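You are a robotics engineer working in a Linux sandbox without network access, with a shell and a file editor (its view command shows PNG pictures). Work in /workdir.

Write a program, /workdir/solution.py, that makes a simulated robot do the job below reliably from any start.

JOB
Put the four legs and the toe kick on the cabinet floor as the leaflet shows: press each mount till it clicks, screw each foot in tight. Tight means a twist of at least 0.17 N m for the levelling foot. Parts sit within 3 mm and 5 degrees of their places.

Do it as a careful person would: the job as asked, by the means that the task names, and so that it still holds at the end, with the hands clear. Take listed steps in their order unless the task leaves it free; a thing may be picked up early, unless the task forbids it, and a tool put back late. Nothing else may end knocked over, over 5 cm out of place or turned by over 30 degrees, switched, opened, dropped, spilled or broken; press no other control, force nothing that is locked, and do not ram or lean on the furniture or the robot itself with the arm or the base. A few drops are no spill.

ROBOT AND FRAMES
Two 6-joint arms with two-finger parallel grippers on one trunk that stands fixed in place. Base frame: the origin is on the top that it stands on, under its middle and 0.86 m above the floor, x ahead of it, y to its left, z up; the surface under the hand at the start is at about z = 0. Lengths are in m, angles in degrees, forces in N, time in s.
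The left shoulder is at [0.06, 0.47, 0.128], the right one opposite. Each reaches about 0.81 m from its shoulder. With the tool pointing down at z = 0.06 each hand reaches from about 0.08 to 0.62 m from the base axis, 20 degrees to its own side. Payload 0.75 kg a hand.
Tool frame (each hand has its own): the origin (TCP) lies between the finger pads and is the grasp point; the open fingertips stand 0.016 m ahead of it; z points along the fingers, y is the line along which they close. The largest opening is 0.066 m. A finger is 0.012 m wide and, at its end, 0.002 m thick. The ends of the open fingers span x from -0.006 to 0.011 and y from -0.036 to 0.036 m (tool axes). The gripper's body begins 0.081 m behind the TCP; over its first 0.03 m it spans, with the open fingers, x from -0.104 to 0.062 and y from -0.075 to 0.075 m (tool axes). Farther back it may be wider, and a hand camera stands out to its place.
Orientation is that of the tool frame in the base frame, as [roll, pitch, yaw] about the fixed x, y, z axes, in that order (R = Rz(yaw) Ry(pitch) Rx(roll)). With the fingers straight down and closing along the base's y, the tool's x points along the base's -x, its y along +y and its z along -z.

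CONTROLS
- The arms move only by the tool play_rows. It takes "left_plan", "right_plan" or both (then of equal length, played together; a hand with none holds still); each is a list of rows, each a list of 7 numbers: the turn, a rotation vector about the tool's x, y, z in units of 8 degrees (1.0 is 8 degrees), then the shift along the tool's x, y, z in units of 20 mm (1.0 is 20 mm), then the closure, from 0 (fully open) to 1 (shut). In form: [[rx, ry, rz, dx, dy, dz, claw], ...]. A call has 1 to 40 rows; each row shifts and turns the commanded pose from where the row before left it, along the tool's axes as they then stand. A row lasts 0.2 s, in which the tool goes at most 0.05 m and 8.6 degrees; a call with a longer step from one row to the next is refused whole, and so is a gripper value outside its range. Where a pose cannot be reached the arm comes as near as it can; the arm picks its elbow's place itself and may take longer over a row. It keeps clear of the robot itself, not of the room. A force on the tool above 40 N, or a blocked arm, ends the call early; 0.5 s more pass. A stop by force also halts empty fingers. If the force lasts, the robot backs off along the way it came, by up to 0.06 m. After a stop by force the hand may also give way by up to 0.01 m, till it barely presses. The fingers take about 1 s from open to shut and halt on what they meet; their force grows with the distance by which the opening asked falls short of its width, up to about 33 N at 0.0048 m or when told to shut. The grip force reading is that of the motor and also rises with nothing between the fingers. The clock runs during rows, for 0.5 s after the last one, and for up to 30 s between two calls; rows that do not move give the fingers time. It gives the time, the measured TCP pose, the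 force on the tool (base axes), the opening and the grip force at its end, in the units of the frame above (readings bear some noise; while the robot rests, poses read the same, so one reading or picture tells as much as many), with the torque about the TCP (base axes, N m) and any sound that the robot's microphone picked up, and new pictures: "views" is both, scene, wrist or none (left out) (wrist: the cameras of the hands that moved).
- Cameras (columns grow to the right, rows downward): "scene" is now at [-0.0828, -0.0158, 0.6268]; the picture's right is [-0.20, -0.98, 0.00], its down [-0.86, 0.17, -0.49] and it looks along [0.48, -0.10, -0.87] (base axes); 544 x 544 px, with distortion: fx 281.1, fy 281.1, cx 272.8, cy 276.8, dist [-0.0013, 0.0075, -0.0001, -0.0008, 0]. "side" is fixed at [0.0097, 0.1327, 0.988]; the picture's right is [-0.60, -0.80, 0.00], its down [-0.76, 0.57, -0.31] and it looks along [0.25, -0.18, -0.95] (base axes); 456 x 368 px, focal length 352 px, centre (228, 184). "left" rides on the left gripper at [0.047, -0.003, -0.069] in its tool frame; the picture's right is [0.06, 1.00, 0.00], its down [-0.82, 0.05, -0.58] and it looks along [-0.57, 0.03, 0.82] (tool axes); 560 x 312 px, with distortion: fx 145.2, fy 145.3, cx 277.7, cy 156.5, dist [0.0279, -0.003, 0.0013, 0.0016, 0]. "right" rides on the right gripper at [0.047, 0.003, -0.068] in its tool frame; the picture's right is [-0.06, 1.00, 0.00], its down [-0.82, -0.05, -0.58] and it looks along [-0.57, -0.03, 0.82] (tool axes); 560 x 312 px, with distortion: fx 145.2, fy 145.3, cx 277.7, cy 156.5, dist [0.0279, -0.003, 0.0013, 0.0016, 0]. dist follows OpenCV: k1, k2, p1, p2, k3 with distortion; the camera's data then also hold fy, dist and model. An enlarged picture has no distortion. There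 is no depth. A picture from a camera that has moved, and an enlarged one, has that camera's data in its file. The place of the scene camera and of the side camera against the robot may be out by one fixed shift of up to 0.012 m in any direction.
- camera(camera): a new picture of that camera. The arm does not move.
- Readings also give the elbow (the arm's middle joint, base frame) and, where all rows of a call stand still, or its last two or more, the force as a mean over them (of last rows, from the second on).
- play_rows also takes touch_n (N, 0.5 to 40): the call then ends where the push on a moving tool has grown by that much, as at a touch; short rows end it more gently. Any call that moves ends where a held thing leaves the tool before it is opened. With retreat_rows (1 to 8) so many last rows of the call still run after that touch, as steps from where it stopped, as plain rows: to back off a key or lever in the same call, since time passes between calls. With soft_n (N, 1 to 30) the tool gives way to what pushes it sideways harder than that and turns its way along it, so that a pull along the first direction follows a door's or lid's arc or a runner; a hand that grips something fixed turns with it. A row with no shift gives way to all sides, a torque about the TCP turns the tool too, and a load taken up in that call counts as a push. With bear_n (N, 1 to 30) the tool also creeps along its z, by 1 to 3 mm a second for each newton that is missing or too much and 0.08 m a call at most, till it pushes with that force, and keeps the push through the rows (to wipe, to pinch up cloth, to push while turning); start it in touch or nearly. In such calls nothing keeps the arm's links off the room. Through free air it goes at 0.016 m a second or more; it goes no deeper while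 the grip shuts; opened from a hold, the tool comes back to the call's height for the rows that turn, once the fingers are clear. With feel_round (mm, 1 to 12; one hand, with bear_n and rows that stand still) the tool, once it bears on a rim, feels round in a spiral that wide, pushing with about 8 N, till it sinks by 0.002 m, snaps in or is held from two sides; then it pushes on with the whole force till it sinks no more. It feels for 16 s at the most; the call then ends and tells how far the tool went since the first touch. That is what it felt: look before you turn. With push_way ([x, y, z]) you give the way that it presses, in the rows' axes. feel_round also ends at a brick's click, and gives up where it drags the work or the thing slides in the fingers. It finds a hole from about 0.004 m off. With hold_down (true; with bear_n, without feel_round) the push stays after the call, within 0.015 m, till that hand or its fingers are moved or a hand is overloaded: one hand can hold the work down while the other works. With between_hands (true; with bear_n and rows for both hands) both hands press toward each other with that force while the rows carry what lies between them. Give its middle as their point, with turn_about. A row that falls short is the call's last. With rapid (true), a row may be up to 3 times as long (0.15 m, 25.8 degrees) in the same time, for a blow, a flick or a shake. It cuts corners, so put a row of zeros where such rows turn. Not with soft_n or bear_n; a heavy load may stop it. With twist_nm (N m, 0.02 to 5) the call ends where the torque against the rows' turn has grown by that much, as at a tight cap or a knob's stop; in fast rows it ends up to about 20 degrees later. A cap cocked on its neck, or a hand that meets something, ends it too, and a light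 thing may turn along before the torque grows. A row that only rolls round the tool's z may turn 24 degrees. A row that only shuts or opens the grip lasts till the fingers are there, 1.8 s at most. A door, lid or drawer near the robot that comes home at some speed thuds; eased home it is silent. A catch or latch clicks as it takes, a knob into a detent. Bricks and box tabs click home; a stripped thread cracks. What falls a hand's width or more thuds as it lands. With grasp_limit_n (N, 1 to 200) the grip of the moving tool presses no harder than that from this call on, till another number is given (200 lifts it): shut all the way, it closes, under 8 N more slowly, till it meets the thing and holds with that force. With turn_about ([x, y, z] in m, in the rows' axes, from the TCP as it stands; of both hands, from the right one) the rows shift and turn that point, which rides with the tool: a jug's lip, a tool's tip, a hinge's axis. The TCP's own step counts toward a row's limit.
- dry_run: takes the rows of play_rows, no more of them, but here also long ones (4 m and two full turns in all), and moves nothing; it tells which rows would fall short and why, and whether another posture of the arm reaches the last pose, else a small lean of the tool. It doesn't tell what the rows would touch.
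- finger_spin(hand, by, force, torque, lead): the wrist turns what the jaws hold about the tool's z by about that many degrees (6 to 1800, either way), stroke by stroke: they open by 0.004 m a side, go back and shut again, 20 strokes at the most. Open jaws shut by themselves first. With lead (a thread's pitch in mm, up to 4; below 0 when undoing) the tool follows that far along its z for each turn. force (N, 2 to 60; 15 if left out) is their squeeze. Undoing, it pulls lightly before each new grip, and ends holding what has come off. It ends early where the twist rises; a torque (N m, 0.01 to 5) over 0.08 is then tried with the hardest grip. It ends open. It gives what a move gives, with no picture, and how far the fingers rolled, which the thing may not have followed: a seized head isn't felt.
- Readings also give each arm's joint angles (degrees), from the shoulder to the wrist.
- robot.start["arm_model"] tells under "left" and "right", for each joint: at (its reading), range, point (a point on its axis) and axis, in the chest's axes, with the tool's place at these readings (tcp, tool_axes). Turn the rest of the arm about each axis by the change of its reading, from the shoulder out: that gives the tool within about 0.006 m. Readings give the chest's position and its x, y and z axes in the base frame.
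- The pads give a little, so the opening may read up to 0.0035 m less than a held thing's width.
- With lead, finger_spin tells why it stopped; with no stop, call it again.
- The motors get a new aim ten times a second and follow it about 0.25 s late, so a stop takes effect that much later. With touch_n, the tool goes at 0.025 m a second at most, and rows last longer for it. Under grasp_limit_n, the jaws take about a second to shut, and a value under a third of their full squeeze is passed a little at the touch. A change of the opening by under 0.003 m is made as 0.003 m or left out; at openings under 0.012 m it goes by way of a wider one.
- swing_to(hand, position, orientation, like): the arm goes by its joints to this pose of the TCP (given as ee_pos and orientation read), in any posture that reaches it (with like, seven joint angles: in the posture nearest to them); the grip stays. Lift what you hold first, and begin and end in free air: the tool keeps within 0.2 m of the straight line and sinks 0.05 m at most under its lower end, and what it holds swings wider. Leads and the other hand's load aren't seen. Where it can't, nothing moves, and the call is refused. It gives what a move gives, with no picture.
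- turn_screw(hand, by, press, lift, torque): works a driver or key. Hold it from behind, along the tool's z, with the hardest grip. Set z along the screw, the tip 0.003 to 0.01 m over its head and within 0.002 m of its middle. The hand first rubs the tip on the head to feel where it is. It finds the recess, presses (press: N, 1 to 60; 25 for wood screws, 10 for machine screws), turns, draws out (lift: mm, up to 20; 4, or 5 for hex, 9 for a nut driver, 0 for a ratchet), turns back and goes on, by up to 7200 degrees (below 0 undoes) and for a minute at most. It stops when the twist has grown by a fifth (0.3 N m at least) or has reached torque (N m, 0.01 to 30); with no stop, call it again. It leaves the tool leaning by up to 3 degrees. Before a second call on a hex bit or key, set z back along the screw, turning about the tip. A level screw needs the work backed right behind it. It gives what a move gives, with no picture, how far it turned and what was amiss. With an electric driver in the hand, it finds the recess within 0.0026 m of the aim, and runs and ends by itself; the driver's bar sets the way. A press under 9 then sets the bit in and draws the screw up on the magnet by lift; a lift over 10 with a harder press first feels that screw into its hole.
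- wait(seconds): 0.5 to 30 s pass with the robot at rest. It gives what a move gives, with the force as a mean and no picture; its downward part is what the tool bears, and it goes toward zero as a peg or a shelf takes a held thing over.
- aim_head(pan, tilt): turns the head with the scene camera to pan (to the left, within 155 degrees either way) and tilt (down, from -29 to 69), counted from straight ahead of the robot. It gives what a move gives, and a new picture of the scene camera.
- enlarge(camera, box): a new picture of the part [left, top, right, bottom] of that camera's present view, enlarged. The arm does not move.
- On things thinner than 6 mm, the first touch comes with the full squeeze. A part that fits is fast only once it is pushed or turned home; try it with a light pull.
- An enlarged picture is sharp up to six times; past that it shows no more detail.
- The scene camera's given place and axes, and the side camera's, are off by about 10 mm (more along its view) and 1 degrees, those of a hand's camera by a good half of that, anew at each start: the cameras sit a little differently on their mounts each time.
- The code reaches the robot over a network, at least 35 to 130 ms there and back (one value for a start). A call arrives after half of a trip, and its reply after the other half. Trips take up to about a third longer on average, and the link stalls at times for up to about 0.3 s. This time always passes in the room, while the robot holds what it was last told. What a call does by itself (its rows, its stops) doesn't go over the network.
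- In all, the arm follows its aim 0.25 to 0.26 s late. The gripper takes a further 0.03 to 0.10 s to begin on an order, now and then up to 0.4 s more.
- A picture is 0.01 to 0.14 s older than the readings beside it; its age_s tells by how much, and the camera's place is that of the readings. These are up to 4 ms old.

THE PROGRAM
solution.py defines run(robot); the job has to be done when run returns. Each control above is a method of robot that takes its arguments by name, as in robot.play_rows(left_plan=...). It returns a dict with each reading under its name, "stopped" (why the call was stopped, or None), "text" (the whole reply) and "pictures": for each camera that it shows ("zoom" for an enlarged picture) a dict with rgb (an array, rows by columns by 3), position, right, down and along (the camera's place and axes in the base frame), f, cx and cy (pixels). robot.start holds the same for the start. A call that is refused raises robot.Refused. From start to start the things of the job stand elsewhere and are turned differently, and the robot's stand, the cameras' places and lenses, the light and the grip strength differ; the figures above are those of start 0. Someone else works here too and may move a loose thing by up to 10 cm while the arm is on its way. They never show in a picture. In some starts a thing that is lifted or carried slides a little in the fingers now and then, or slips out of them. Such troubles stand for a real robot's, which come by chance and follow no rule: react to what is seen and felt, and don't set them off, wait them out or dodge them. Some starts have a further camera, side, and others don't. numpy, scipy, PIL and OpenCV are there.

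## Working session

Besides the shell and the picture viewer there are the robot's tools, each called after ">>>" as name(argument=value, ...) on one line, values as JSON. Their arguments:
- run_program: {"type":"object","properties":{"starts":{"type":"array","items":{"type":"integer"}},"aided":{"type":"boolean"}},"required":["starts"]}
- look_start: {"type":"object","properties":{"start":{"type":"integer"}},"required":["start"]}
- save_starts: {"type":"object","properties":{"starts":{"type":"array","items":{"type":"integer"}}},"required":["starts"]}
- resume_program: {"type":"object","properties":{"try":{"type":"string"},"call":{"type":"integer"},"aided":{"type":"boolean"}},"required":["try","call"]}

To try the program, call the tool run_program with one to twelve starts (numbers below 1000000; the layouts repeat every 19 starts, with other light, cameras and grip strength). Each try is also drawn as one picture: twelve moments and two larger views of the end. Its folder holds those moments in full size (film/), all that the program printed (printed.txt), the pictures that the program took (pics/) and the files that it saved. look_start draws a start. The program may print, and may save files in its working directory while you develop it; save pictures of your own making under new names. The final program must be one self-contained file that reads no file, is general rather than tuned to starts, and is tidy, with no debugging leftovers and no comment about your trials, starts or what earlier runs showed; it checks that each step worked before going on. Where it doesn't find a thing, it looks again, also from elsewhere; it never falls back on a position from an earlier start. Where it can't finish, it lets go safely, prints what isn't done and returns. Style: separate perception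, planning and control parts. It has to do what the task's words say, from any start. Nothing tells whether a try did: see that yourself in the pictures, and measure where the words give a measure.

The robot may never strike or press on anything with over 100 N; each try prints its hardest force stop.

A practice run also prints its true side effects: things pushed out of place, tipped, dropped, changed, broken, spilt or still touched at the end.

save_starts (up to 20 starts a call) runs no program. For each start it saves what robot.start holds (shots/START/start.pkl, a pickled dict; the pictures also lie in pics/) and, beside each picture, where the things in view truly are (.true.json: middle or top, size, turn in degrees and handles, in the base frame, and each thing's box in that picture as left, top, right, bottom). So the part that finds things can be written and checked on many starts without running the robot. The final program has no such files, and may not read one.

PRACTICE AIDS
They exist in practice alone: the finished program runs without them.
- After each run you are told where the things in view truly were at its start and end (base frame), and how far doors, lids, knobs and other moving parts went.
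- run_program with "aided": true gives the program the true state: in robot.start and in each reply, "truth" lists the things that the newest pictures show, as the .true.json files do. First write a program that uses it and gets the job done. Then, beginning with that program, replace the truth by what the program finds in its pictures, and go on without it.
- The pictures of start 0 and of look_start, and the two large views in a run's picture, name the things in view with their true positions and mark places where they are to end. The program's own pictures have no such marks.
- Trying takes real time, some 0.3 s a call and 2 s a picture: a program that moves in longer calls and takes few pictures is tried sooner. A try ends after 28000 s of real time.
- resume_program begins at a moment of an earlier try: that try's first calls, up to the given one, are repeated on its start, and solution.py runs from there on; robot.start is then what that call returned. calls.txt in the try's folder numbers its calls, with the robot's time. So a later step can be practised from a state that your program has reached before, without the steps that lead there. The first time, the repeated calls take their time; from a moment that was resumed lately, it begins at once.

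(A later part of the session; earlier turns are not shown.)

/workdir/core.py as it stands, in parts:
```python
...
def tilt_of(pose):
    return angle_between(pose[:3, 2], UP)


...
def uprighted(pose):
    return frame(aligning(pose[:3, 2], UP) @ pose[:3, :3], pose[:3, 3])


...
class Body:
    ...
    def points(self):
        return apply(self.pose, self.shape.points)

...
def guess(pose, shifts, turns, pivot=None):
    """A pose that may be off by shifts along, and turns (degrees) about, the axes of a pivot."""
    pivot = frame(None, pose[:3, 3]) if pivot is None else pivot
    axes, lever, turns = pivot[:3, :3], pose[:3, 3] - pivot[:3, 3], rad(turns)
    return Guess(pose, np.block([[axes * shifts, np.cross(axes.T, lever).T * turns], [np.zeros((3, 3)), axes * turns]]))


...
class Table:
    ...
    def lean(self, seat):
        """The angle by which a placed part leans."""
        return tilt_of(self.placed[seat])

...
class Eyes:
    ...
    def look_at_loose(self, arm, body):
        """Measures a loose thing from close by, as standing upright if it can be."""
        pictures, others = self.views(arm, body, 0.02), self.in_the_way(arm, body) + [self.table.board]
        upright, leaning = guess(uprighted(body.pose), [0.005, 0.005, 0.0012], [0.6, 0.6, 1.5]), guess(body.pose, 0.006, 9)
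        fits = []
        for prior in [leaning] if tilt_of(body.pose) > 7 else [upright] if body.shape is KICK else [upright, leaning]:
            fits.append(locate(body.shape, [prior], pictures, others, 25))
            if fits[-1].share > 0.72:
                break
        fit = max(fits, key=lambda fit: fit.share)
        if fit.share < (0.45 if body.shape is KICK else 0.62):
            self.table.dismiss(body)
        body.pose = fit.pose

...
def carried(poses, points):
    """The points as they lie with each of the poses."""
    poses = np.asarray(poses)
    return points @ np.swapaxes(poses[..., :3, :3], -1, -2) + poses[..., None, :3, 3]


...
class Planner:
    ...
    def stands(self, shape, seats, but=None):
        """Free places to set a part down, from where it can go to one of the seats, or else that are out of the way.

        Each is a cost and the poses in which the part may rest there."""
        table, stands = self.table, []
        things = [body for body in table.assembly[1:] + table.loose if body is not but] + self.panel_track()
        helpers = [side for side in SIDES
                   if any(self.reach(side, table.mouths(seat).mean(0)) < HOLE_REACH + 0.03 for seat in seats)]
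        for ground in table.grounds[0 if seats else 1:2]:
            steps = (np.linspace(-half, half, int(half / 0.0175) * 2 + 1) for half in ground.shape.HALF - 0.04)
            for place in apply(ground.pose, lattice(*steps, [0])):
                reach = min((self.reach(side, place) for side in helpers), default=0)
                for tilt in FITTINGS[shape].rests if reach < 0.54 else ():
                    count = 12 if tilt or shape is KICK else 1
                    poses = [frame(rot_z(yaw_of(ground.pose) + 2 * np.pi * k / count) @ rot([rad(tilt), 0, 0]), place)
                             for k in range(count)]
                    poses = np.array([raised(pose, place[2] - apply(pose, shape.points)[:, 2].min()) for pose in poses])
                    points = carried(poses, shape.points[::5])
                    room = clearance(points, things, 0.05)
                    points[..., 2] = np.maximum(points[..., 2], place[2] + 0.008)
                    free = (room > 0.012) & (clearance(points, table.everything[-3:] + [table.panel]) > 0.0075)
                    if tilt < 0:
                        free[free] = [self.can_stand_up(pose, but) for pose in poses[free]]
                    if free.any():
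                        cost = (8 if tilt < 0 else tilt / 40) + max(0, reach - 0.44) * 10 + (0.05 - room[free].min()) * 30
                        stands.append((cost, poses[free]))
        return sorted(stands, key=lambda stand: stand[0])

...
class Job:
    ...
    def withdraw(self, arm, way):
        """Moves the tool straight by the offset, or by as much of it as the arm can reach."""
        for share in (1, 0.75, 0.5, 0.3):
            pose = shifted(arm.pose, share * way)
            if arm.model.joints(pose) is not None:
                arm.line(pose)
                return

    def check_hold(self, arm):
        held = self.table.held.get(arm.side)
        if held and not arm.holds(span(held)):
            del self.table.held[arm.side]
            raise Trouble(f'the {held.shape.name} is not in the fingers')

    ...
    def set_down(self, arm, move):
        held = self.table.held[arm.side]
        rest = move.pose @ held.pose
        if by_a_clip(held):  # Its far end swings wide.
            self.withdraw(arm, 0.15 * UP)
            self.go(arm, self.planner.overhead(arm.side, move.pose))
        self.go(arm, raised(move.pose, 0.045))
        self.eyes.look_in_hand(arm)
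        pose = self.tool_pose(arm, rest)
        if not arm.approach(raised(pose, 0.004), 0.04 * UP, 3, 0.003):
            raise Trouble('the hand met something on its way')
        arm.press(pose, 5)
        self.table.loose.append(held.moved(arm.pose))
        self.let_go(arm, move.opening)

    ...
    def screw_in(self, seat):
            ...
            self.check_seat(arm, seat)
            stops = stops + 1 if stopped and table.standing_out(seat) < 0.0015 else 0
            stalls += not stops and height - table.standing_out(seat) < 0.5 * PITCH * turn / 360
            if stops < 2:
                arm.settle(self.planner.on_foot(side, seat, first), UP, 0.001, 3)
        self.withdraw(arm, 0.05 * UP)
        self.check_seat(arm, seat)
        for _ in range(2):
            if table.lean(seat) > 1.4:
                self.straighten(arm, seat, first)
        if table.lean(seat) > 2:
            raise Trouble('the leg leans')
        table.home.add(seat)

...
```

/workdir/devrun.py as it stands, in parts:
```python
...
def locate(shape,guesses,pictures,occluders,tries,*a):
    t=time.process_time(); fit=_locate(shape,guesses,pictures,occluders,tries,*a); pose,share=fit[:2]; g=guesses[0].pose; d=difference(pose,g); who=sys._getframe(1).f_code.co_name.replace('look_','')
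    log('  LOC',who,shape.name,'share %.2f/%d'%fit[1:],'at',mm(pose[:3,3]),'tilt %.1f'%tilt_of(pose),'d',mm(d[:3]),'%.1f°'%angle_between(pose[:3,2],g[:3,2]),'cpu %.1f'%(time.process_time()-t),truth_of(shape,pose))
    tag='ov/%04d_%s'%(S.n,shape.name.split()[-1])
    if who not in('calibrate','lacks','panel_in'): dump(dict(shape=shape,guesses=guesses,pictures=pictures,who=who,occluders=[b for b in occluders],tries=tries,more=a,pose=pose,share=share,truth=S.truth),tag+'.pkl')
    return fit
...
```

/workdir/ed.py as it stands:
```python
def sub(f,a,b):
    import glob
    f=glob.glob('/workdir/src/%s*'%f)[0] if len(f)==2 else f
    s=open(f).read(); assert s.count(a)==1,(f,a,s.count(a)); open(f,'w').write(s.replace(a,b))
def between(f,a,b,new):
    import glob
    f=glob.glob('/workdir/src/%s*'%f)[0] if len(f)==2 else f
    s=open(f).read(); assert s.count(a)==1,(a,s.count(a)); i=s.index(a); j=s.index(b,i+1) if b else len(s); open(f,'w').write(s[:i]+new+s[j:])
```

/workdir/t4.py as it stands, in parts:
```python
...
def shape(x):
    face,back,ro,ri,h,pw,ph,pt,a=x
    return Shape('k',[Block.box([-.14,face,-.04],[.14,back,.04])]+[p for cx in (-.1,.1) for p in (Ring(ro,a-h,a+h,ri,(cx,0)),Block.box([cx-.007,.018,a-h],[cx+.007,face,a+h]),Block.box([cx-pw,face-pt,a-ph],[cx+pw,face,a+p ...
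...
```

```bash
cd /workdir; grep -v -E "^ *[0-9]+ +[0-9.]+ +\. [lr] |lacks|SEAT|panel share|foot@|relax|withdraw|grip |approach" runs/045_start48/log.txt | cut -c1-200 | head -120
```

```text
 479  640.6 resumed from /workdir/runs/042_start48/log.txt [array([0.2, 0. , 0.3]), array([1.5, 2.3, 1.1])]
 479  640.6 take_stock toe kick 
 488  641.8   SEARCH cpu 0.1 panel [295.8  45.2  32. ]/179°/91 TRUE [272.  60.  23.] tilt 0 yaw 91.0 err [ 23.8 -14.8   0. ]
 488  641.8       toe kick@[592.  94.  41.]/44° q 0.43 TRUE [560.  62.  61.] tilt 75 yaw -91.0 err [22.1 28.6 -9.8]
 488  641.8 == STEP toe kick home 8 placed 8
 488  641.8 pick [toe kick@[592.  94.  41.]/44°] [toe kick0] 
 488  641.8     plan pick Move(inf None None None None) cpu 3.9
 488  641.8   !! TROUBLE the toe kick is not where it seemed to be
 488  641.8 back_off 
 488  641.8 take_stock toe kick 
 497  651.2   SEARCH cpu 16.7 panel [295.8  45.2  32. ]/179°/91 TRUE [272.  60.  23.] tilt 0 yaw 91.0 err [ 23.8 -14.8   0. ]
 497  651.2       toe kick@[588.  51.  68.]/74° q 0.59 TRUE [560.  62.  61.] tilt 75 yaw -91.0 err [ 32.1 -11.5  -7.4]
 497  651.2 == STEP toe kick home 8 placed 8
 497  651.2 pick [toe kick@[588.  51.  68.]/74°] [toe kick0] 
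 497  651.2     plan pick Move(14.8 left [594.  150.8  79.9]/15°/-179 60 [toe kick@[588.  51.  68.]/74° toe kick@[  10. -100.   11.]/90°]) cpu 4.8
 500  682.2     LOC at_loose toe kick share 0.42/154 at [584.6  50.9  70.7] tilt 74.3 d [-3.6  0.2  3.1] 0.2° cpu 0.8 TRUE [560.  62.  61.] tilt 75 yaw -91.0 err [ 28.5 -11.2  -4.3]
 500  682.2   !! TROUBLE the toe kick is not where it seemed to be
 500  682.2 back_off 
 502  686.2 take_stock toe kick 
 512  692.2   SEARCH cpu 25.3 panel [295.8  45.2  32. ]/179°/91 TRUE [272.  60.  23.] tilt 0 yaw 91.0 err [ 23.8 -14.8   0. ]
 512  692.2       toe kick@[584.  49.  70.]/72° q 0.55 TRUE [560.  62.  61.] tilt 75 yaw -91.0 err [ 27.8 -13.6  -4.4]
 512  692.2 == STEP toe kick home 8 placed 8
 512  692.2 pick [toe kick@[584.  49.  70.]/72°] [toe kick0] 
 512  692.2     plan pick Move(16.1 left [588.9 149.   80.5]/27°/179 60 [toe kick@[584.  49.  70.]/72° toe kick@[   9. -100.    9.]/80°]) cpu 4.0
 515  728.1     LOC at_loose toe kick share 0.49/195 at [580.3  50.7  74.5] tilt 74.5 d [-3.2  1.9  4.1] 1.6° cpu 0.8 TRUE [560.  62.  61.] tilt 75 yaw -91.0 err [ 24.2 -11.5  -0.4]
 515  728.1     plan pick Move(15.6 left [585.1 150.9  85.4]/25°/-179 60 [toe kick@[580.  51.  74.]/74° toe kick@[   9. -100.    9.]/80°]) cpu 5.6
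 518  736.2     LOC at_loose toe kick share 0.48/174 at [579.9  50.9  75.1] tilt 74.7 d [-0.4  0.2  0.6] 0.2° cpu 0.8 TRUE [560.  62.  61.] tilt 75 yaw -91.0 err [ 23.7 -11.4   0.2]
 518  736.2   close_in left [584.7 151.1  86.1]/25°/-179 
 522  742.8   work_loose left toe kick@[581.  50.  76.]/74° 
 526  746.0     LOC in_hand toe kick share 0.55/168 at [581.   51.9 125.3] tilt 75.8 d [-0.3  0.5 -0.9] 0.5° cpu 0.6 TRUE [561.  63. 112.] tilt 76 yaw -90.0 err [ 23.5 -11.2  -0.7]
 526  746.0 == STEP toe kick home 8 placed 8
 526  746.0 deliver left [toe kick0] 
 526  746.0     plan put Move(12.4 left [335.5  38.5  86.7]/10°/91 60 None) cpu 4.5
 526  746.0   set_down left Move(12.4 left [335.5  38.5  86.7]/10°/91 60 None) 
 531  762.0       LOC in_hand toe kick share 0.67/178 at [233.9  45.6 117. ] tilt 89.4 d [-0.1  0.8 -2.9] 0.5° cpu 0.6 TRUE [210.  60. 104.] tilt 91 yaw 180.0 err [ 24.1 -14.5  -1.5]
 534  766.8     press [335.8  37.8  88.4]/9°/91 5 
 536  768.8     let_go left 0.0604 
 539  772.9 == STEP toe kick home 8 placed 8
 539  772.9 pick [toe kick@[237.  44.  74.]/89°] [toe kick0] 
 539  772.9     plan pick Move(9.5 right [137.1  25.4  82. ]/39°/-88 60 [toe kick@[237.  44.  74.]/89° toe kick@[  -7. -100.   17.]/129°]) cpu 7.7
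 543  790.6     LOC at_loose toe kick share 0.63/276 at [237.4  44.4  74.3] tilt 89.9 d [0.6 0.5 0.7] 0.2° cpu 0.8 TRUE [213.  59.  61.] tilt 90 yaw -179.0 err [ 24.3 -14.7  -1.2]
 543  790.6     plan pick Move(9.0 right [137.8  25.6  82.9]/39°/-88 60 [toe kick@[237.  44.  74.]/89° toe kick@[  -7. -100.   17.]/129°]) cpu 10.3
 546  803.5     LOC at_loose toe kick share 0.61/229 at [237.3  44.8  74.4] tilt 89.2 d [-0.   0.4  0.1] 0.7° cpu 0.7 TRUE [213.  59.  61.] tilt 90 yaw -179.0 err [ 24.3 -14.4  -1.1]
 546  803.5   close_in right [137.8  26.   83.1]/39°/-88 
 554  814.1   work_loose right toe kick@[238.  43.  73.]/89° 
 558  817.3     LOC in_hand toe kick share 0.58/174 at [240.   45.2 135.4] tilt 89.7 d [0.3 1.9 2.5] 0.4° cpu 0.7 TRUE [215.  60. 120.] tilt 90 yaw -180.0 err [ 25.  -14.8   0.9]
 558  817.3 == STEP toe kick home 8 placed 8
 558  817.3 deliver right [toe kick0] 
 558  817.3     plan put Move(5.8 right [ 189.4 -206.4   72.7]/50°/-59 60 None) cpu 3.6
 558  817.3   set_down right Move(5.8 right [ 189.4 -206.4   72.7]/50°/-59 60 None) 
 560  829.6     !! TROUBLE the toe kick is not in the fingers
 560  829.6   !! TROUBLE the toe kick is not in the fingers
 560  829.6 back_off 
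 562  832.3 take_stock toe kick 
 572  838.6   SEARCH cpu 18.3 panel [295.8  45.2  32. ]/179°/91 TRUE [272.  60.  23.] tilt 0 yaw 91.0 err [ 23.8 -14.8   0. ]
 572  838.6       toe kick@[219.  40.  78.]/87° q 0.81 TRUE [199.  54.  61.] tilt 90 yaw -179.0 err [ 20.6 -14.7   2. ]
 572  838.6 == STEP toe kick home 8 placed 8
 572  838.6 pick [toe kick@[219.  40.  78.]/87°] [toe kick0] 
 572  838.6     plan pick Move(9.5 right [119.7  20.3  84.8]/37°/-87 60 [toe kick@[219.  40.  78.]/87° toe kick@[  -7. -100.   17.]/129°]) cpu 10.2
 575  875.0     LOC at_loose toe kick share 0.62/259 at [223.2  39.7  74.8] tilt 88.4 d [ 3.9 -0.2 -2.8] 1.0° cpu 1.0 TRUE [199.  54.  61.] tilt 90 yaw -179.0 err [ 24.2 -14.7  -0.7]
 575  875.0     plan pick Move(9.2 right [123.8  19.9  83.9]/38°/-88 60 [toe kick@[223.  40.  75.]/88° toe kick@[  -7. -100.   17.]/129°]) cpu 10.1
 578  887.9     LOC at_loose toe kick share 0.61/233 at [223.4  39.4  74.6] tilt 89.0 d [ 0.2 -0.4 -0.2] 0.6° cpu 0.9 TRUE [199.  54.  61.] tilt 90 yaw -179.0 err [ 24.4 -14.9  -0.9]
 578  887.9   close_in right [124.1  19.6  83.7]/38°/-88 
 584  896.1   work_loose right toe kick@[222.  39.  75.]/88° 
 588  899.1     LOC in_hand toe kick share 0.57/164 at [220.6  39.1 125.9] tilt 88.8 d [-0.2  0.2  0.2] 1.3° cpu 0.5 TRUE [197.  53. 112.] tilt 89 yaw -179.0 err [ 23.6 -14.2  -0.6]
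 588  899.1 == STEP toe kick home 8 placed 8
 588  899.1 deliver right [toe kick0] 
 588  899.1     plan put Move(6.3 right [ 333.4 -224.    71.3]/51°/-29 60 None) cpu 4.5
 588  899.1   set_down right Move(6.3 right [ 333.4 -224.    71.3]/51°/-29 60 None) 
 593  916.3       LOC in_hand toe kick share 0.61/192 at [ 391.8 -142.    99.3] tilt 0.9 d [ 1.1 -0.5 -0.7] 1.0° cpu 0.6 TRUE [ 378. -136.  102.] tilt 1 yaw -120.0 err [ 26.3 -13.2  -2.5]
 600  925.0     press [ 333.4 -224.3   71.7]/50°/-28 5 
 601  926.0     let_go right 0.0604 
 604  930.1 == STEP toe kick home 8 placed 8
 604  930.1 pick [toe kick@[ 391. -141.   61.]/0°] [toe kick0] 
 604  930.1     plan pick Move(2.1 right [ 423.8 -157.2   98.4]/9°/-119 34 [toe kick@[ 391. -141.   61.]/0° toe kick@[-4. 37. 37.]/169°]) cpu 0.1
 607  935.0     LOC at_loose toe kick share 0.46/176 at [ 388.4 -139.4   61.3] tilt 1.2 d [-2.6  1.5  0.1] 1.2° cpu 1.1 TRUE [ 375. -133.   62.] tilt 4 yaw -119.0 err [ 26.2 -13.2  -0.7]
 607  935.0     plan pick Move(1.6 right [ 422.2 -154.3   98.2]/11°/-117 34 [toe kick@[ 388. -139.   61.]/1° toe kick@[-4. 37. 37.]/169°]) cpu 0.1
 610  938.1     LOC at_loose toe kick share 0.43/133 at [ 389.3 -139.8   60.5] tilt 0.8 d [ 0.9 -0.4 -0.7] 0.8° cpu 1.2 TRUE [ 375. -133.   62.] tilt 4 yaw -119.0 err [ 27.2 -13.4  -1.3]
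 610  938.1   !! TROUBLE the toe kick is not where it seemed to be
 610  938.1 back_off 
 612  942.5 take_stock toe kick 
 622  947.8   SEARCH cpu 20.5 panel [295.8  45.1  32. ]/179°/91 TRUE [272.  60.  23.] tilt 0 yaw 91.0 err [ 23.8 -14.9   0. ]
 622  947.8       toe kick@[ 388. -139.   61.]/4° q 0.71 TRUE [ 375. -133.   62.] tilt 4 yaw -119.0 err [ 25.4 -13.2  -0.6]
 622  947.8 == STEP toe kick home 8 placed 8
 622  947.8 pick [toe kick@[ 388. -139.   61.]/4°] [toe kick0] 
 622  947.8     plan pick Move(3.6 right [ 419.5 -154.1   99.4]/4°/-118 34 [toe kick@[ 388. -139.   61.]/4° toe kick@[-0. 37. 37.]/179°]) cpu 0.1
 625  976.8     LOC at_loose toe kick share 0.59/209 at [ 388.8 -140.    59. ] tilt 1.8 d [ 1.1 -0.8 -1.6] 1.8° cpu 1.1 TRUE [ 375. -133.   62.] tilt 4 yaw -119.0 err [ 26.7 -13.8  -3. ]
 625  976.8     plan pick Move(3.0 right [ 422.1 -156.1   96. ]/1°/62 34 [toe kick@[ 389. -140.   59.]/1° toe kick@[  0. -37.  37.]/179°]) cpu 0.1
 628  986.1     LOC at_loose toe kick share 0.45/153 at [ 388.3 -141.2   59. ] tilt 0.5 d [-0.5 -1.2  0. ] 0.5° cpu 1.0 TRUE [ 375. -133.   62.] tilt 4 yaw -119.0 err [ 26.3 -14.6  -3. ]
 628  986.1   !! TROUBLE the toe kick is not where it seemed to be
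 628  986.1 back_off 
 630  990.3 take_stock toe kick 
 640  998.7   SEARCH cpu 26.5 panel [295.8  45.1  32. ]/179°/91 TRUE [272.  60.  23.] tilt 0 yaw 91.0 err [ 23.8 -14.9   0. ]
 640  998.7       toe kick@[ 388. -139.   60.]/4° q 0.59 TRUE [ 375. -133.   62.] tilt 4 yaw -119.0 err [ 25.4 -13.3  -0.7]
 640  998.7 == STEP toe kick home 8 placed 8
 640  998.7 pick [toe kick@[ 388. -139.   60.]/4°] [toe kick0] 
 640  998.7     plan pick Move(4.9 right [ 421.4 -150.9   98.5]/23°/-119 34 [toe kick@[ 388. -139.   60.]/4° toe kick@[-9. 37. 35.]/159°]) cpu 0.1
 643 1034.2     LOC at_loose toe kick share 0.48/172 at [ 386.5 -138.8   59.4] tilt 1.1 d [-1.2  0.5 -1.1] 1.1° cpu 1.1 TRUE [ 375. -133.   62.] tilt 4 yaw -119.0 err [ 24.2 -12.8  -2.6]
 643 1034.2     plan pick Move(4.6 right [ 421.2 -152.8   95.5]/21°/-118 34 [toe kick@[ 386. -139.   59.]/1° toe kick@[-9. 37. 35.]/159°]) cpu 0.1
 646 1037.0     LOC at_loose toe kick share 0.52/191 at [ 388.6 -140.    58.8] tilt 2.0 d [ 2.1 -1.2 -0.7] 2.0° cpu 1.2 TRUE [ 375. -133.   62.] tilt 4 yaw -119.0 err [ 26.4 -13.8  -3.2]
 646 1037.0   close_in right [ 423.3 -154.    94.8]/21°/-118 
 650 1043.5   work_loose right toe kick@[ 389. -141.   58.]/0° 
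 654 1046.5     LOC in_hand toe kick share 0.66/174 at [ 391.6 -140.3  120.7] tilt 3.1 d [1.2 1.3 3.5] 2.1° cpu 0.5 TRUE [ 377. -133.  122.] tilt 3 yaw -119.0 err [ 27.3 -14.3  -1.1]
 654 1046.5 == STEP toe kick home 8 placed 8
 654 1046.5 deliver right [toe kick0] 
 654 1046.5     plan put Move(1.4 right [214.6  42.9 104.5]/17°/91 34 toe kick0) cpu 0.0
 654 1046.5   insert right Move(1.4 right [214.6  42.9 104.5]/17°/91 34 toe kick0) 
 654 1046.5     line_up right toe kick0 [214.6  42.9 104.5]/17°/91 
 658 1055.3         LOC at_placed tube share 0.32/16 at [248.5 143.1  78.2] tilt 0.1 d [-0.4 -0.1 -0.3] 0.1° cpu 0.5 TRUE [226. 159.  78.] tilt 0 yaw 82.0 err [ 22.5 -15.9   0.2]
 658 1055.3         LOC at_placed tube share 0.40/19 at [248.6 142.8  85.5] tilt 1.0 d [-0.3 -0.4  6.9] 0.9° cpu 0.5 TRUE [226. 159.  78.] tilt 0 yaw 82.0 err [ 22.6 -16.2   7.5]
 660 1055.3         LOC at_placed tube share 1.00/2 at [252.7 -55.6  77.5] tilt 0.3 d [-0.4  0.  -0.1] 0.3° cpu 0.0 TRUE [228. -41.  78.] tilt 0 yaw -119.0 err [ 24.7 -14.6  -0.5]
 660 1055.3         LOC at_placed tube share 1.00/2 at [252.8 -55.7  77.5] tilt 0.6 d [-0.4 -0.1 -0. ] 0.5° cpu 0.1 TRUE [228. -41.  78.] tilt 0 yaw -119.0 err [ 24.8 -14.7  -0.5]
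 662 1055.3         LOC in_hand toe kick share 0.63/153 at [250.5  38.6 138.7] tilt 1.8 d [-0.4 -1.8 -3.9] 1.4° cpu 0.6 TRUE [212.  54. 138.] tilt 1 yaw 90.0 err [ 24.  -15.5   0.4]
 665 1059.5         LOC in_hand toe kick share 0.73/165 at [251.2  45.5 129.8] tilt 0.9 d [ 1.6  0.6 -1.4] 1.0° cpu 0.6 TRUE [212.  60. 132.] tilt 1 yaw 91.0 err [ 24.7 -15.   -2.2]
 667 1062.5     wriggle [214.   44.1 147.6]/17°/91 
 668 1071.0     press [214.   44.1 110.6]/17°/91 10  None 
 679 1080.4       LOC in_hand toe kick share 0.71/166 at [252.   44.8  71.5] tilt 0.5 d [0.  0.1 1.2] 0.6° cpu 0.4 TRUE [212.  60.  73.] tilt 1 yaw 90.0 err [ 25.5 -15.5  -1.6]
 679 1080.4     let_go right 0.034 
 682 1085.5     check_seat right toe kick0 
 685 1085.5         LOC at_placed toe kick share 0.71/220 at [251.6  44.   71.5] tilt 0.9 d [-0.   0.3  0.5] 0.9° cpu 0.5 TRUE [212.  60.  72.] tilt 0 yaw 91.0 err [ 25.1 -16.3  -0.7]
```

View /workdir/runs/045_start48/film.png

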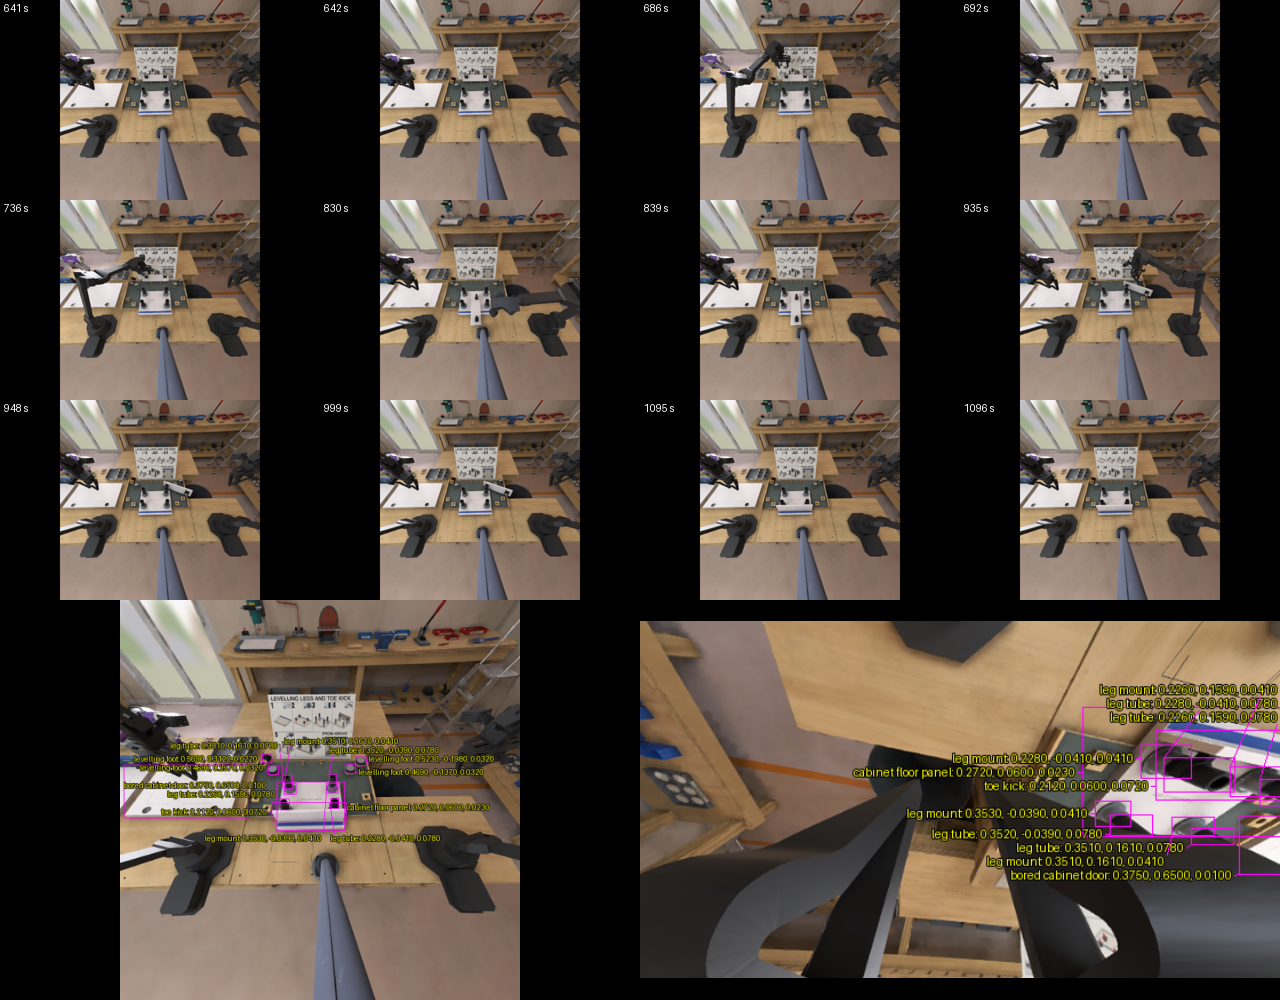

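```bash
cd /workdir
awk '$1>=553 && $1<=562' runs/045_start48/log.txt | cut -c1-220; echo; awk '$1>=588 && $1<=601' runs/045_start48/log.txt | grep " \. " | cut -c1-150; echo; grep -h "at_loose toe kick" runs/04[2]_*/log.txt runs/039_*/log.txt runs/036_*/log.txt | awk '{print $8}' | sort | tr '\n' ' '
```

```text
 553  812.4         . r 2 [137.4  25.7  83.7] 39.9° q6 -26 F [-2.  -2.3  2.4] tz -0.04 gap 60.3  
 553  812.4   grip 0 
 554  814.1       . r 1 [138.5  24.7  81.7] 39.4° q6 -25 F [-1.6 -1.1  1.8] tz -0.1 gap 37.8  
 554  814.1   work_loose right toe kick@[238.  43.  73.]/89° 
 555  815.3       . r 3 [138.9  25.1  97.2] 39.2° q6 -22 F [ 0.3  0.6 -7.5] tz -0.01 gap 37.8  
 555  815.3   withdraw right [0.0, 0.0, 0.045] 
 556  817.3       . r 6 [139.9  25.6 141.9] 39.3° q6 -18 F [-0.6  0.4 -7.3] tz -0.04 gap 37.8  
 558  817.3     LOC from_head panel share 0.99/89 at [296.   45.2  31.7] tilt 0.0 d [ 0.2 -0.  -0.3] 0.0° cpu 0.0 TRUE [272.  60.  23.] tilt 0 yaw 91.0 err [ 24.  -14.8  -0.3]
 558  817.3     LOC in_hand toe kick share 0.58/174 at [240.   45.2 135.4] tilt 89.7 d [0.3 1.9 2.5] 0.4° cpu 0.7 TRUE [215.  60. 120.] tilt 90 yaw -180.0 err [ 25.  -14.8   0.9]
 558  817.3 == STEP toe kick home 8 placed 8
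 558  817.3 deliver right [toe kick0] 
 558  817.3     plan put Move(5.8 right [ 189.4 -206.4   72.7]/50°/-59 60 None) cpu 3.6
 558  817.3   set_down right Move(5.8 right [ 189.4 -206.4   72.7]/50°/-59 60 None) 
 558  817.3     withdraw right [0.0, 0.0, 0.15] 
 559  824.9         . r 16 [140.6  26.4 237.8] 39.9° q6 -13 F [-0.2 -1.  -0.8] tz -0.03 gap 0.0 stopped in row 10 (right hand): the held thing left the tool; the commanded pose is now the measured one 
 560  829.6       . r 20 [ 191.5 -204.9  190.9] 50.6° q6 -37 F [ 1.6 -2.1  1.2] tz -0.01 gap 0.0  
 560  829.6     !! TROUBLE the toe kick is not in the fingers
 560  829.6   !! TROUBLE the toe kick is not in the fingers
 560  829.6 back_off 
 560  829.6   relax 
 561  830.7       . r 2 [ 190.8 -205.1  190.2] 50.5° q6 -37 F [ 0.8  0.9 -1.7] tz 0.05 gap 0.0  
 561  830.7   withdraw right [-0.019, 0.033, 0.032] 
 562  832.3       . r 5 [ 175.6 -179.3  216.1] 50.3° q6 -38 F [-0.1 -8.1 -2.3] tz 0.01 gap 0.0  
 562  832.3 take_stock toe kick 

 589  908.4         . r 16 [119.7  17.1 288. ] 37.5° q6 -11 F [-0.7 -9.1 -5.9] tz 0.03 gap 38.1  
 590  913.8       . r 24 [ 330.7 -224.   268.3] 49.6° q6 -80 F [ 0.6  6.7 -0.6] tz -0.07 gap 38.1  
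 591  916.3       . r 9 [ 334.4 -224.2  117.1] 51.2° q6 -57 F [0.1 1.  1.4] tz -0.07 gap 38.1  
 594  918.4         . r 3 [ 335.7 -224.2  102.4] 50.6° q6 -55 F [-0.4  2.1  2.1] tz 0.0 gap 38.1  
 595  919.6         . r 3 [ 335.  -225.3   88.1] 50.5° q6 -53 F [0.4 0.4 1.5] tz -0.05 gap 38.1  
 596  920.9         . r 3 [ 332.3 -222.6   81.8] 50.9° q6 -52 F [-3.2  0.2  9.3] tz -0.21 gap 38.1  
 597  921.9         . r 2 [ 329.7 -219.5   78. ] 51.1° q6 -52 F [-6.4  0.6 12.1] tz -0.09 gap 38.1  
 598  922.9         . r 2 [ 329.7 -219.2   77.7] 51.1° q6 -52 F [-8.4  3.2 13.8] tz -0.11 gap 38.1  
 599  924.0         . r 2 [ 330.9 -220.4   76.5] 50.9° q6 -51 F [-8.6  6.1 13.1] tz -0.12 gap 38.4  
 600  925.0         . r 2 [ 334.4 -223.8   78.4] 50.7° q6 -51 F [-6.6 10.2 10.4] tz -0.01 gap 38.1  
 601  926.0         . r 2 [ 334.6 -224.    78.1] 50.9° q6 -51 F [-9.4  4.7 19.7] tz 0.12 gap 38.1  

0.24/94 0.70/118 0.71/230 0.72/108 0.72/185 0.73/157 0.73/244 0.73/244 0.73/258 0.74/149 0.74/185 0.75/191 0.75/243 0.75/263 0.75/276 0.75/305 0.76/242 0.76/243 0.77/160 0.77/178 0.77/241 0.77/256 0.77/283 0.78/260 0.78/299 0.79/159 0.80/211 0.80/223 0.80/235 0.81/223 0.81/228 0.81/229 0.81/229 0.81/233 0.81/247 0.81/271 0.82/211 0.82/233 0.82/234 0.82/238 0.82/286 0.83/234 0.83/235 0.83/244 0.83/250 0.83/250 0.84/182 0.84/217 0.84/235 0.84/279 0.85/237 0.85/242 0.85/253 0.85/254 0.85/259 0.85/263 0.85/292 0.85/297 0.85/316 0.86/249 0.86/254 0.86/257 0.86/264 
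```

```bash
cd /workdir && export OMP_NUM_THREADS=1; cat final.py | head -30; python final.py $(ls runs | grep -E "^(042|039)_") 2>&1 | cut -c1-230; grep -c straighten runs/042_*/log.txt runs/039_*/log.txt | tr '\n' ' '
```

```text
# final.py RUN... : errors of the parts in the panel's frame from the last truth of an aided run
import devrun,glob,sys,numpy as np
from devrun import *
def errors(T):
    p=[t for t in T if 'panel' in t['name']][0]; out=[]
    best=None
    for turn in (0,180):
      for s in (1,):
        P=frame(rot_z(rad(p['yaw']+turn)),np.array(p['centre'])+[0,0,.009]); H=apply(P,PANEL.HOLES)
        e=sum(min(norm(H[:,:2]-t['centre'][:2],axis=1)) for t in T if 'mount' in t['name'])
        if best is None or e<best[0]: best=e,H
    H=best[1]; M=[t for t in T if 'mount' in t['name']]
    for k in range(4):
        m=min(M,key=lambda t:norm(H[k,:2]-t['centre'][:2])); s='h%d'%k
        for name,z in (('mount',.041),('tube',.078),('foot',.114)):
            L=[t for t in T if name in t['name']]
            t=min(L,key=lambda t:norm(H[k,:2]-t['centre'][:2])) if L else None
            if t: s+=' %.0f/%.0f/%d°'%(1000*norm(np.array(t['centre'][:2])-(H[k,:2] if name=='mount' else m['centre'][:2])),1000*(t['centre'][2]-z),t['tilt'])
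        out.append(s)
    k=[t for t in T if 'kick' in t['name']]
    if k: out.append('kick z%.0f %d° dyaw %d'%(1000*(k[0]['centre'][2]-.072),k[0]['tilt'],(k[0]['yaw']-p['yaw']+90)%180-90))
    return ' | '.join(out)
if __name__=='__main__':
  for run in sys.argv[1:]:
    f=sorted(glob.glob('runs/%s/ov/*survey.pkl'%run))[-1]; print(run,f[-15:-11],errors(load(f)['truth']))
039_start29 0997 h0 1/0/0° 1/0/0° 1/0/0° | h1 0/0/0° 0/0/0° 0/0/0° | h2 1/0/0° 0/0/1° 1/0/1° | h3 0/0/0° 0/0/0° 0/0/0° | kick z0 0° dyaw 0
039_start32 0981 h0 1/0/0° 0/0/0° 0/0/0° | h1 0/0/0° 0/0/0° 0/0/0° | h2 1/0/0° 0/0/0° 0/0/0° | h3 1/0/0° 0/0/0° 0/0/0° | kick z0 0° dyaw 0
039_start36 1028 h0 0/-1/0° 0/0/0° 0/0/0° | h1 1/-1/0° 1/0/0° 1/0/0° | h2 0/-1/0° 0/0/0° 0/0/0° | h3 1/-1/0° 0/0/0° 0/0/0° | kick z0 0° dyaw 0
039_start39 1052 h0 0/-1/0° 2/1/3° 3/1/3° | h1 0/-1/0° 125/0/0° 125/0/0° | h2 1/-1/0° 1/0/0° 1/0/0° | h3 0/-1/0° 0/0/0° 0/0/0° | kick z-5 14° dyaw 3
039_start42 1000 h0 0/0/0° 0/0/0° 0/0/0° | h1 0/0/0° 0/0/0° 0/0/0° | h2 0/0/0° 0/0/0° 0/0/0° | h3 0/0/0° 1/0/0° 1/0/0° | kick z0 0° dyaw 0
039_start44 0943 h0 1/0/0° 0/0/0° 0/0/0° | h1 1/0/0° 1/0/0° 1/0/0° | h2 0/0/0° 0/0/0° 0/0/0° | h3 1/0/0° 0/0/0° 0/0/0° | kick z0 0° dyaw 0
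039_start47 1190 h0 0/-1/0° 0/0/0° 0/0/0° | h1 1/-1/0° 1/0/0° 1/0/0° | h2 1/-1/0° 0/0/0° 0/0/0° | h3 1/-1/0° 1/0/1° 1/0/1° | kick z0 0° dyaw 0
039_start72 0568 h0 1/0/0° 1/1/2° 130/-82/0° | h1 0/0/0° 1/0/0° 127/-82/0° | h2 1/0/0° 0/0/0° 232/-82/0° | h3 0/0/0° 0/0/0° 230/-82/0° | kick z20 10° dyaw 0
039_start75 1156 h0 0/0/0° 1/0/0° 1/0/0° | h1 1/0/0° 0/0/0° 0/0/0° | h2 0/0/0° 0/0/0° 0/0/0° | h3 1/0/0° 0/0/0° 125/0/0° | kick z0 0° dyaw 0
039_start85 1070 h0 0/-1/0° 0/0/0° 0/0/0° | h1 1/-1/0° 0/0/0° 0/0/0° | h2 0/-1/0° 0/0/0° 0/0/0° | h3 1/-1/0° 0/0/0° 0/0/0° | kick z0 0° dyaw 0
039_start91 0968 h0 0/0/0° 1/0/0° 1/0/0° | h1 1/0/0° 0/0/0° 0/0/0° | h2 0/0/0° 0/0/0° 0/0/0° | h3 1/0/0° 1/0/0° 1/0/0° | kick z0 0° dyaw 0
039_start94 0570 h0 1/0/0° 0/0/0° 171/-84/0° | h1 0/0/0° 1/0/0° 151/-82/0° | h2 2/0/0° 0/0/0° 285/-84/0° | h3 1/0/0° 0/0/0° 259/-82/0° | kick z-37 48° dyaw -3
042_start104 1246 h0 1/-1/0° 0/0/1° 1/0/1° | h1 1/-1/0° 0/0/0° 0/0/0° | h2 0/-1/0° 0/0/0° 0/0/0° | h3 0/-1/0° 0/0/0° 0/0/0° | kick z0 0° dyaw 0
042_start110 0914 h0 0/0/0° 0/0/0° 0/0/0° | h1 0/0/0° 1/0/0° 1/0/0° | h2 0/0/0° 1/0/0° 1/0/0° | h3 0/0/0° 1/0/1° 1/1/1° | kick z0 0° dyaw 0
042_start41 0937 h0 1/0/0° 0/0/0° 0/0/0° | h1 1/0/0° 0/0/0° 0/0/0° | h2 0/0/0° 0/0/0° 0/0/0° | h3 1/0/0° 0/0/0° 0/0/0° | kick z0 0° dyaw 0
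042_start48 0649 h0 1/0/0° 0/0/0° 262/-82/0° | h1 1/0/0° 1/0/0° 259/-82/0° | h2 1/0/0° 0/0/0° 152/-82/0° | h3 1/0/0° 1/0/1° 152/-82/0° | kick z-11 75° dyaw -2
042_start50 0952 h0 1/0/0° 0/0/0° 0/0/0° | h1 1/0/0° 0/0/0° 0/0/0° | h2 0/0/0° 0/0/0° 0/0/0° | h3 1/0/0° 0/0/0° 0/0/0° | kick z0 0° dyaw 0
042_start51 1025 h0 0/0/0° 1/0/0° 1/0/0° | h1 0/0/0° 0/0/0° 0/0/0° | h2 0/0/0° 0/0/0° 0/0/0° | h3 0/0/0° 0/0/0° 0/0/0° | kick z0 0° dyaw 0
042_start55 1052 h0 1/-1/0° 0/0/0° 0/0/0° | h1 0/-1/0° 0/0/0° 0/0/0° | h2 1/-1/0° 0/0/0° 0/0/0° | h3 1/-1/0° 0/0/0° 0/0/0° | kick z0 0° dyaw -1
042_start58 0940 h0 0/-1/0° 0/0/1° 1/1/1° | h1 1/-1/0° 0/0/0° 0/0/0° | h2 1/-1/0° 0/0/0° 0/0/0° | h3 1/-1/0° 0/0/0° 0/0/0° | kick z0 0° dyaw 0
042_start61 0912 h0 0/0/0° 0/0/0° 0/0/0° | h1 0/0/0° 0/0/0° 0/0/0° | h2 0/0/0° 0/0/0° 0/0/0° | h3 0/0/0° 0/0/0° 0/0/0° | kick z0 0° dyaw 0
042_start63 0971 h0 1/0/0° 0/0/0° 0/0/0° | h1 1/0/0° 0/0/0° 0/0/0° | h2 1/0/0° 1/0/0° 1/0/0° | h3 1/0/0° 1/1/2° 2/1/2° | kick z0 0° dyaw 0
042_start75 1079 h0 1/0/0° 0/0/0° 0/0/0° | h1 1/0/0° 1/0/0° 1/0/0° | h2 0/0/0° 0/0/0° 0/0/0° | h3 1/0/0° 0/0/0° 0/0/0° | kick z0 0° dyaw 0
042_start94 1024 h0 1/0/0° 0/0/0° 0/0/0° | h1 1/0/0° 1/0/0° 1/0/0° | h2 1/0/0° 1/0/0° 1/0/0° | h3 1/0/0° 0/0/0° 0/0/0° | kick z0 0° dyaw 0
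runs/042_start104/log.txt:2 runs/042_start110/log.txt:0 runs/042_start41/log.txt:0 runs/042_start48/log.txt:0 runs/042_start50/log.txt:0 runs/042_start51/log.txt:0 runs/042_start55/log.txt:0 runs/042_start58/log.txt:0 runs/042_start61/log.txt:0 runs/042_start63/log.txt:0 runs/042_start75/log.txt:0 runs/042_start94/log.txt:0 runs/039_start29/log.txt:0 runs/039_start32/log.txt:0 runs/039_start36/log.txt:0 runs/039_start39/log.txt:1 runs/039_start42/log.txt:0 runs/039_start44/log.txt:0 runs/039_start47/log.txt:1 runs/039_start72/log.txt:0 runs/039_start75/log.txt:0 runs/039_start85/log.txt:0 runs/039_start91/log.txt:1 runs/039_start94/log.txt:0 
```

```bash
cd /workdir && for r in runs/042_start*; do python - $r <<'E'
import sys,re
L=open(sys.argv[1]+'/log.txt').read().split('screw_in ')[1:]
out=[]
for s in L:
    s=s.split('== STEP')[0].split('take_stock')[0]
    m=re.findall(r'LOC at_placed foot share ([\d.]+)/\d+ at \[.*?\] tilt ([\d.]+).*TRUE.*tilt (\d+)',s)
    out.append(' '.join('%s(%s)'%(x[1],x[2]) for x in m[-3:])+(' S%d'%s.count('straighten') if 'straighten' in s else ''))
print(sys.argv[1][9:],' | '.join(out))
E
done
```

```text
start104 2.5(2) 1.5(0) 0.8(1) S2 | 0.7(0) 0.8(0) 0.8(0) | 0.4(0) 0.5(0) 0.1(0) | 0.9(0) 0.7(0) 0.7(0)
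start110 0.0(0) 0.2(0) 0.2(0) | 0.1(0) 0.2(0) 0.3(0) | 0.6(1) 0.8(1) 0.7(1) | 0.8(0) 0.5(0) 0.6(0)
start41 0.6(0) 0.9(0) 0.6(0) | 1.5(2) 1.5(2) 1.3(2) | 0.2(0) 0.1(0) 0.2(0) | 0.2(0) 0.2(0) 0.1(0)
start48 
start50 1.7(2) 1.6(2) 1.3(2) | 0.2(0) 0.2(0) 0.2(0) | 0.2(0) 0.0(0) 0.1(0) | 0.9(0) 0.8(0) 0.8(0)
start51 0.2(0) 0.6(0) 0.2(0) | 0.2(0) 0.1(0) 0.1(0) | 0.2(0) 0.1(0) 0.3(0) | 0.1(0) 0.2(0) 0.2(0)
start55 0.7(0) 0.8(0) 0.7(0) | 0.3(0) 0.2(0) 0.2(0) | 0.1(0) 0.2(0) 0.2(0) | 0.5(0) 0.4(0) 0.5(0)
start58 1.7(2) 1.9(2) 1.3(2) | 0.4(1) 1.2(2) 1.1(2) | 0.2(0) 0.2(0) 0.2(0) | 0.5(0) 0.6(0) 0.5(0)
start61 0.2(0) 0.0(0) 0.2(0) | 0.6(1) 0.7(1) 0.9(1) | 0.1(0) 0.1(0) 0.2(0) | 0.1(0) 0.2(0) 0.4(0)
start63 0.2(0) 0.2(0) 0.2(0) | 0.0(0) 0.1(0) 0.2(0) | 1.1(1) 1.5(2) 1.2(2) | 0.1(0) 0.2(0) 0.1(0)
start75 0.1(0) 0.3(0) 0.2(0) | 0.4(0) 0.3(0) 0.4(0) | 0.2(0) 0.3(0) 0.1(0) | 0.2(0) 0.1(0) 0.2(0)
start94 0.2(0) 0.1(0) 0.2(0) | 0.2(0) 0.1(0) 0.1(0) | 0.3(0) 0.3(0) 0.3(0) | 0.4(0) 0.2(0) 0.4(0)
```

```bash
cd /workdir && export OMP_NUM_THREADS=1; cat > e19.py <<'E'
from ed import *
sub('55','''        upright, leaning = guess(uprighted(body.pose), [0.005, 0.005, 0.0012], [0.6, 0.6, 1.5]), guess(body.pose, 0.006, 9)
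        fits = []
        for prior in [leaning] if tilt_of(body.pose) > 7 else [upright] if body.shape is KICK else [upright, leaning]:
            fits.append(locate(body.shape, [prior], pictures, others, 25))
            if fits[-1].share > 0.72:
                break
        fit = max(fits, key=lambda fit: fit.share)
        if fit.share < (0.45 if body.shape is KICK else 0.62):
''','''        upright = guess(uprighted(body.pose), [0.005, 0.005, 0.0012], [0.6, 0.6, 1.5])
        leaning = guess(body.pose, 0.006, 9)
        fits, (good, least) = [], (0.6, 0.38) if body.shape is KICK else (0.72, 0.62)
        for prior in [leaning] if tilt_of(body.pose) > 7 else [upright, leaning]:
            fits.append(locate(body.shape, [prior], pictures, others, 25))
            if fits[-1].share > good:
                break
        fit = max(fits, key=lambda fit: fit.share)
        if fit.share < least:
''')
sub('60',"points = carried(poses, shape.points[::5])","points = carried(poses, shape.points[::2 if shape is KICK else 5])")
sub('80',"if table.lean(seat) > 1.4:","if table.lean(seat) > 1:")
sub('80','''            self.withdraw(arm, 0.15 * UP)
''','''            self.withdraw(arm, 0.15 * UP)
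            self.check_hold(arm)
''')
E
python e19.py; grep -n '.\{121,\}' src/*
```

```text
src/20_shapes.py:217:            lines += [segment([x - 0.016, y, z], [x + 0.016, y, z], 8) for y, z in ((face, 0.021), (face - 0.0035, -0.002))]
src/40_edges.py:125:    return picture, points[seen], pixels, across, breadth, np.clip((strength - 1.6) / 3, 0, 1), max(0.25 * reach * scale, 0.35)
src/50_finding.py:119:            offsets = layers * self.size.prod() + np.rint(self.pixels(apply(pose, points)) - middle).astype(int) @ stride
src/55_eyes.py:166:            rough = guess(overview.flat_thing(BOARD, MAT_Z, rad(np.arange(-30, 31, 2))), [0.02, 0.02, 3e-4], [0.06, 0.06, 3])
src/55_eyes.py:167:            table.board = Body(BOARD, fit_pose(BOARD, rough, [picture], (0.012, 0.006, 0.003, 0.002), [table.panel]).pose)
src/55_eyes.py:217:        fit = locate(PANEL, [guess(panel.pose, [0.003, 0.003, 0.001], [0.1, 0.1, 0.6])], [picture], self.in_the_way(arm), 4)
src/55_eyes.py:290:            prior = guess(body.pose, [0.003 * scale, 0.0015, 0.003 * scale], turns * [1, scale, 1], backed(arm.pose, -PAD))
src/60_planning.py:125:        for spare, extra, least in ((0.022, 0, 0.002), (0.011, 0.8, 0.002), (0.007, 3, -0.001 * min(1 + len(self.failed), 4))):
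src/60_planning.py:167:                        cost = (8 if tilt < 0 else tilt / 40) + max(0, reach - 0.44) * 10 + (0.05 - room[free].min()) * 30
src/60_planning.py:193:            stands = self.stands(shape, seats, bodies[0] if len(bodies) == 1 else None) if 0 < extra < best.cost - 2 else []
src/60_planning.py:333:        return self.arms[side].model.read_joints(pointing_down([0.24, -0.42 * SIDES[side], 0.28], rad(16) * SIDES[side]))
src/60_planning.py:364:        return np.minimum(inside.min(-1) + OVERHANG, HOLE_REACH - np.min([self.reach(side, holes) for side in SIDES], 0))
```

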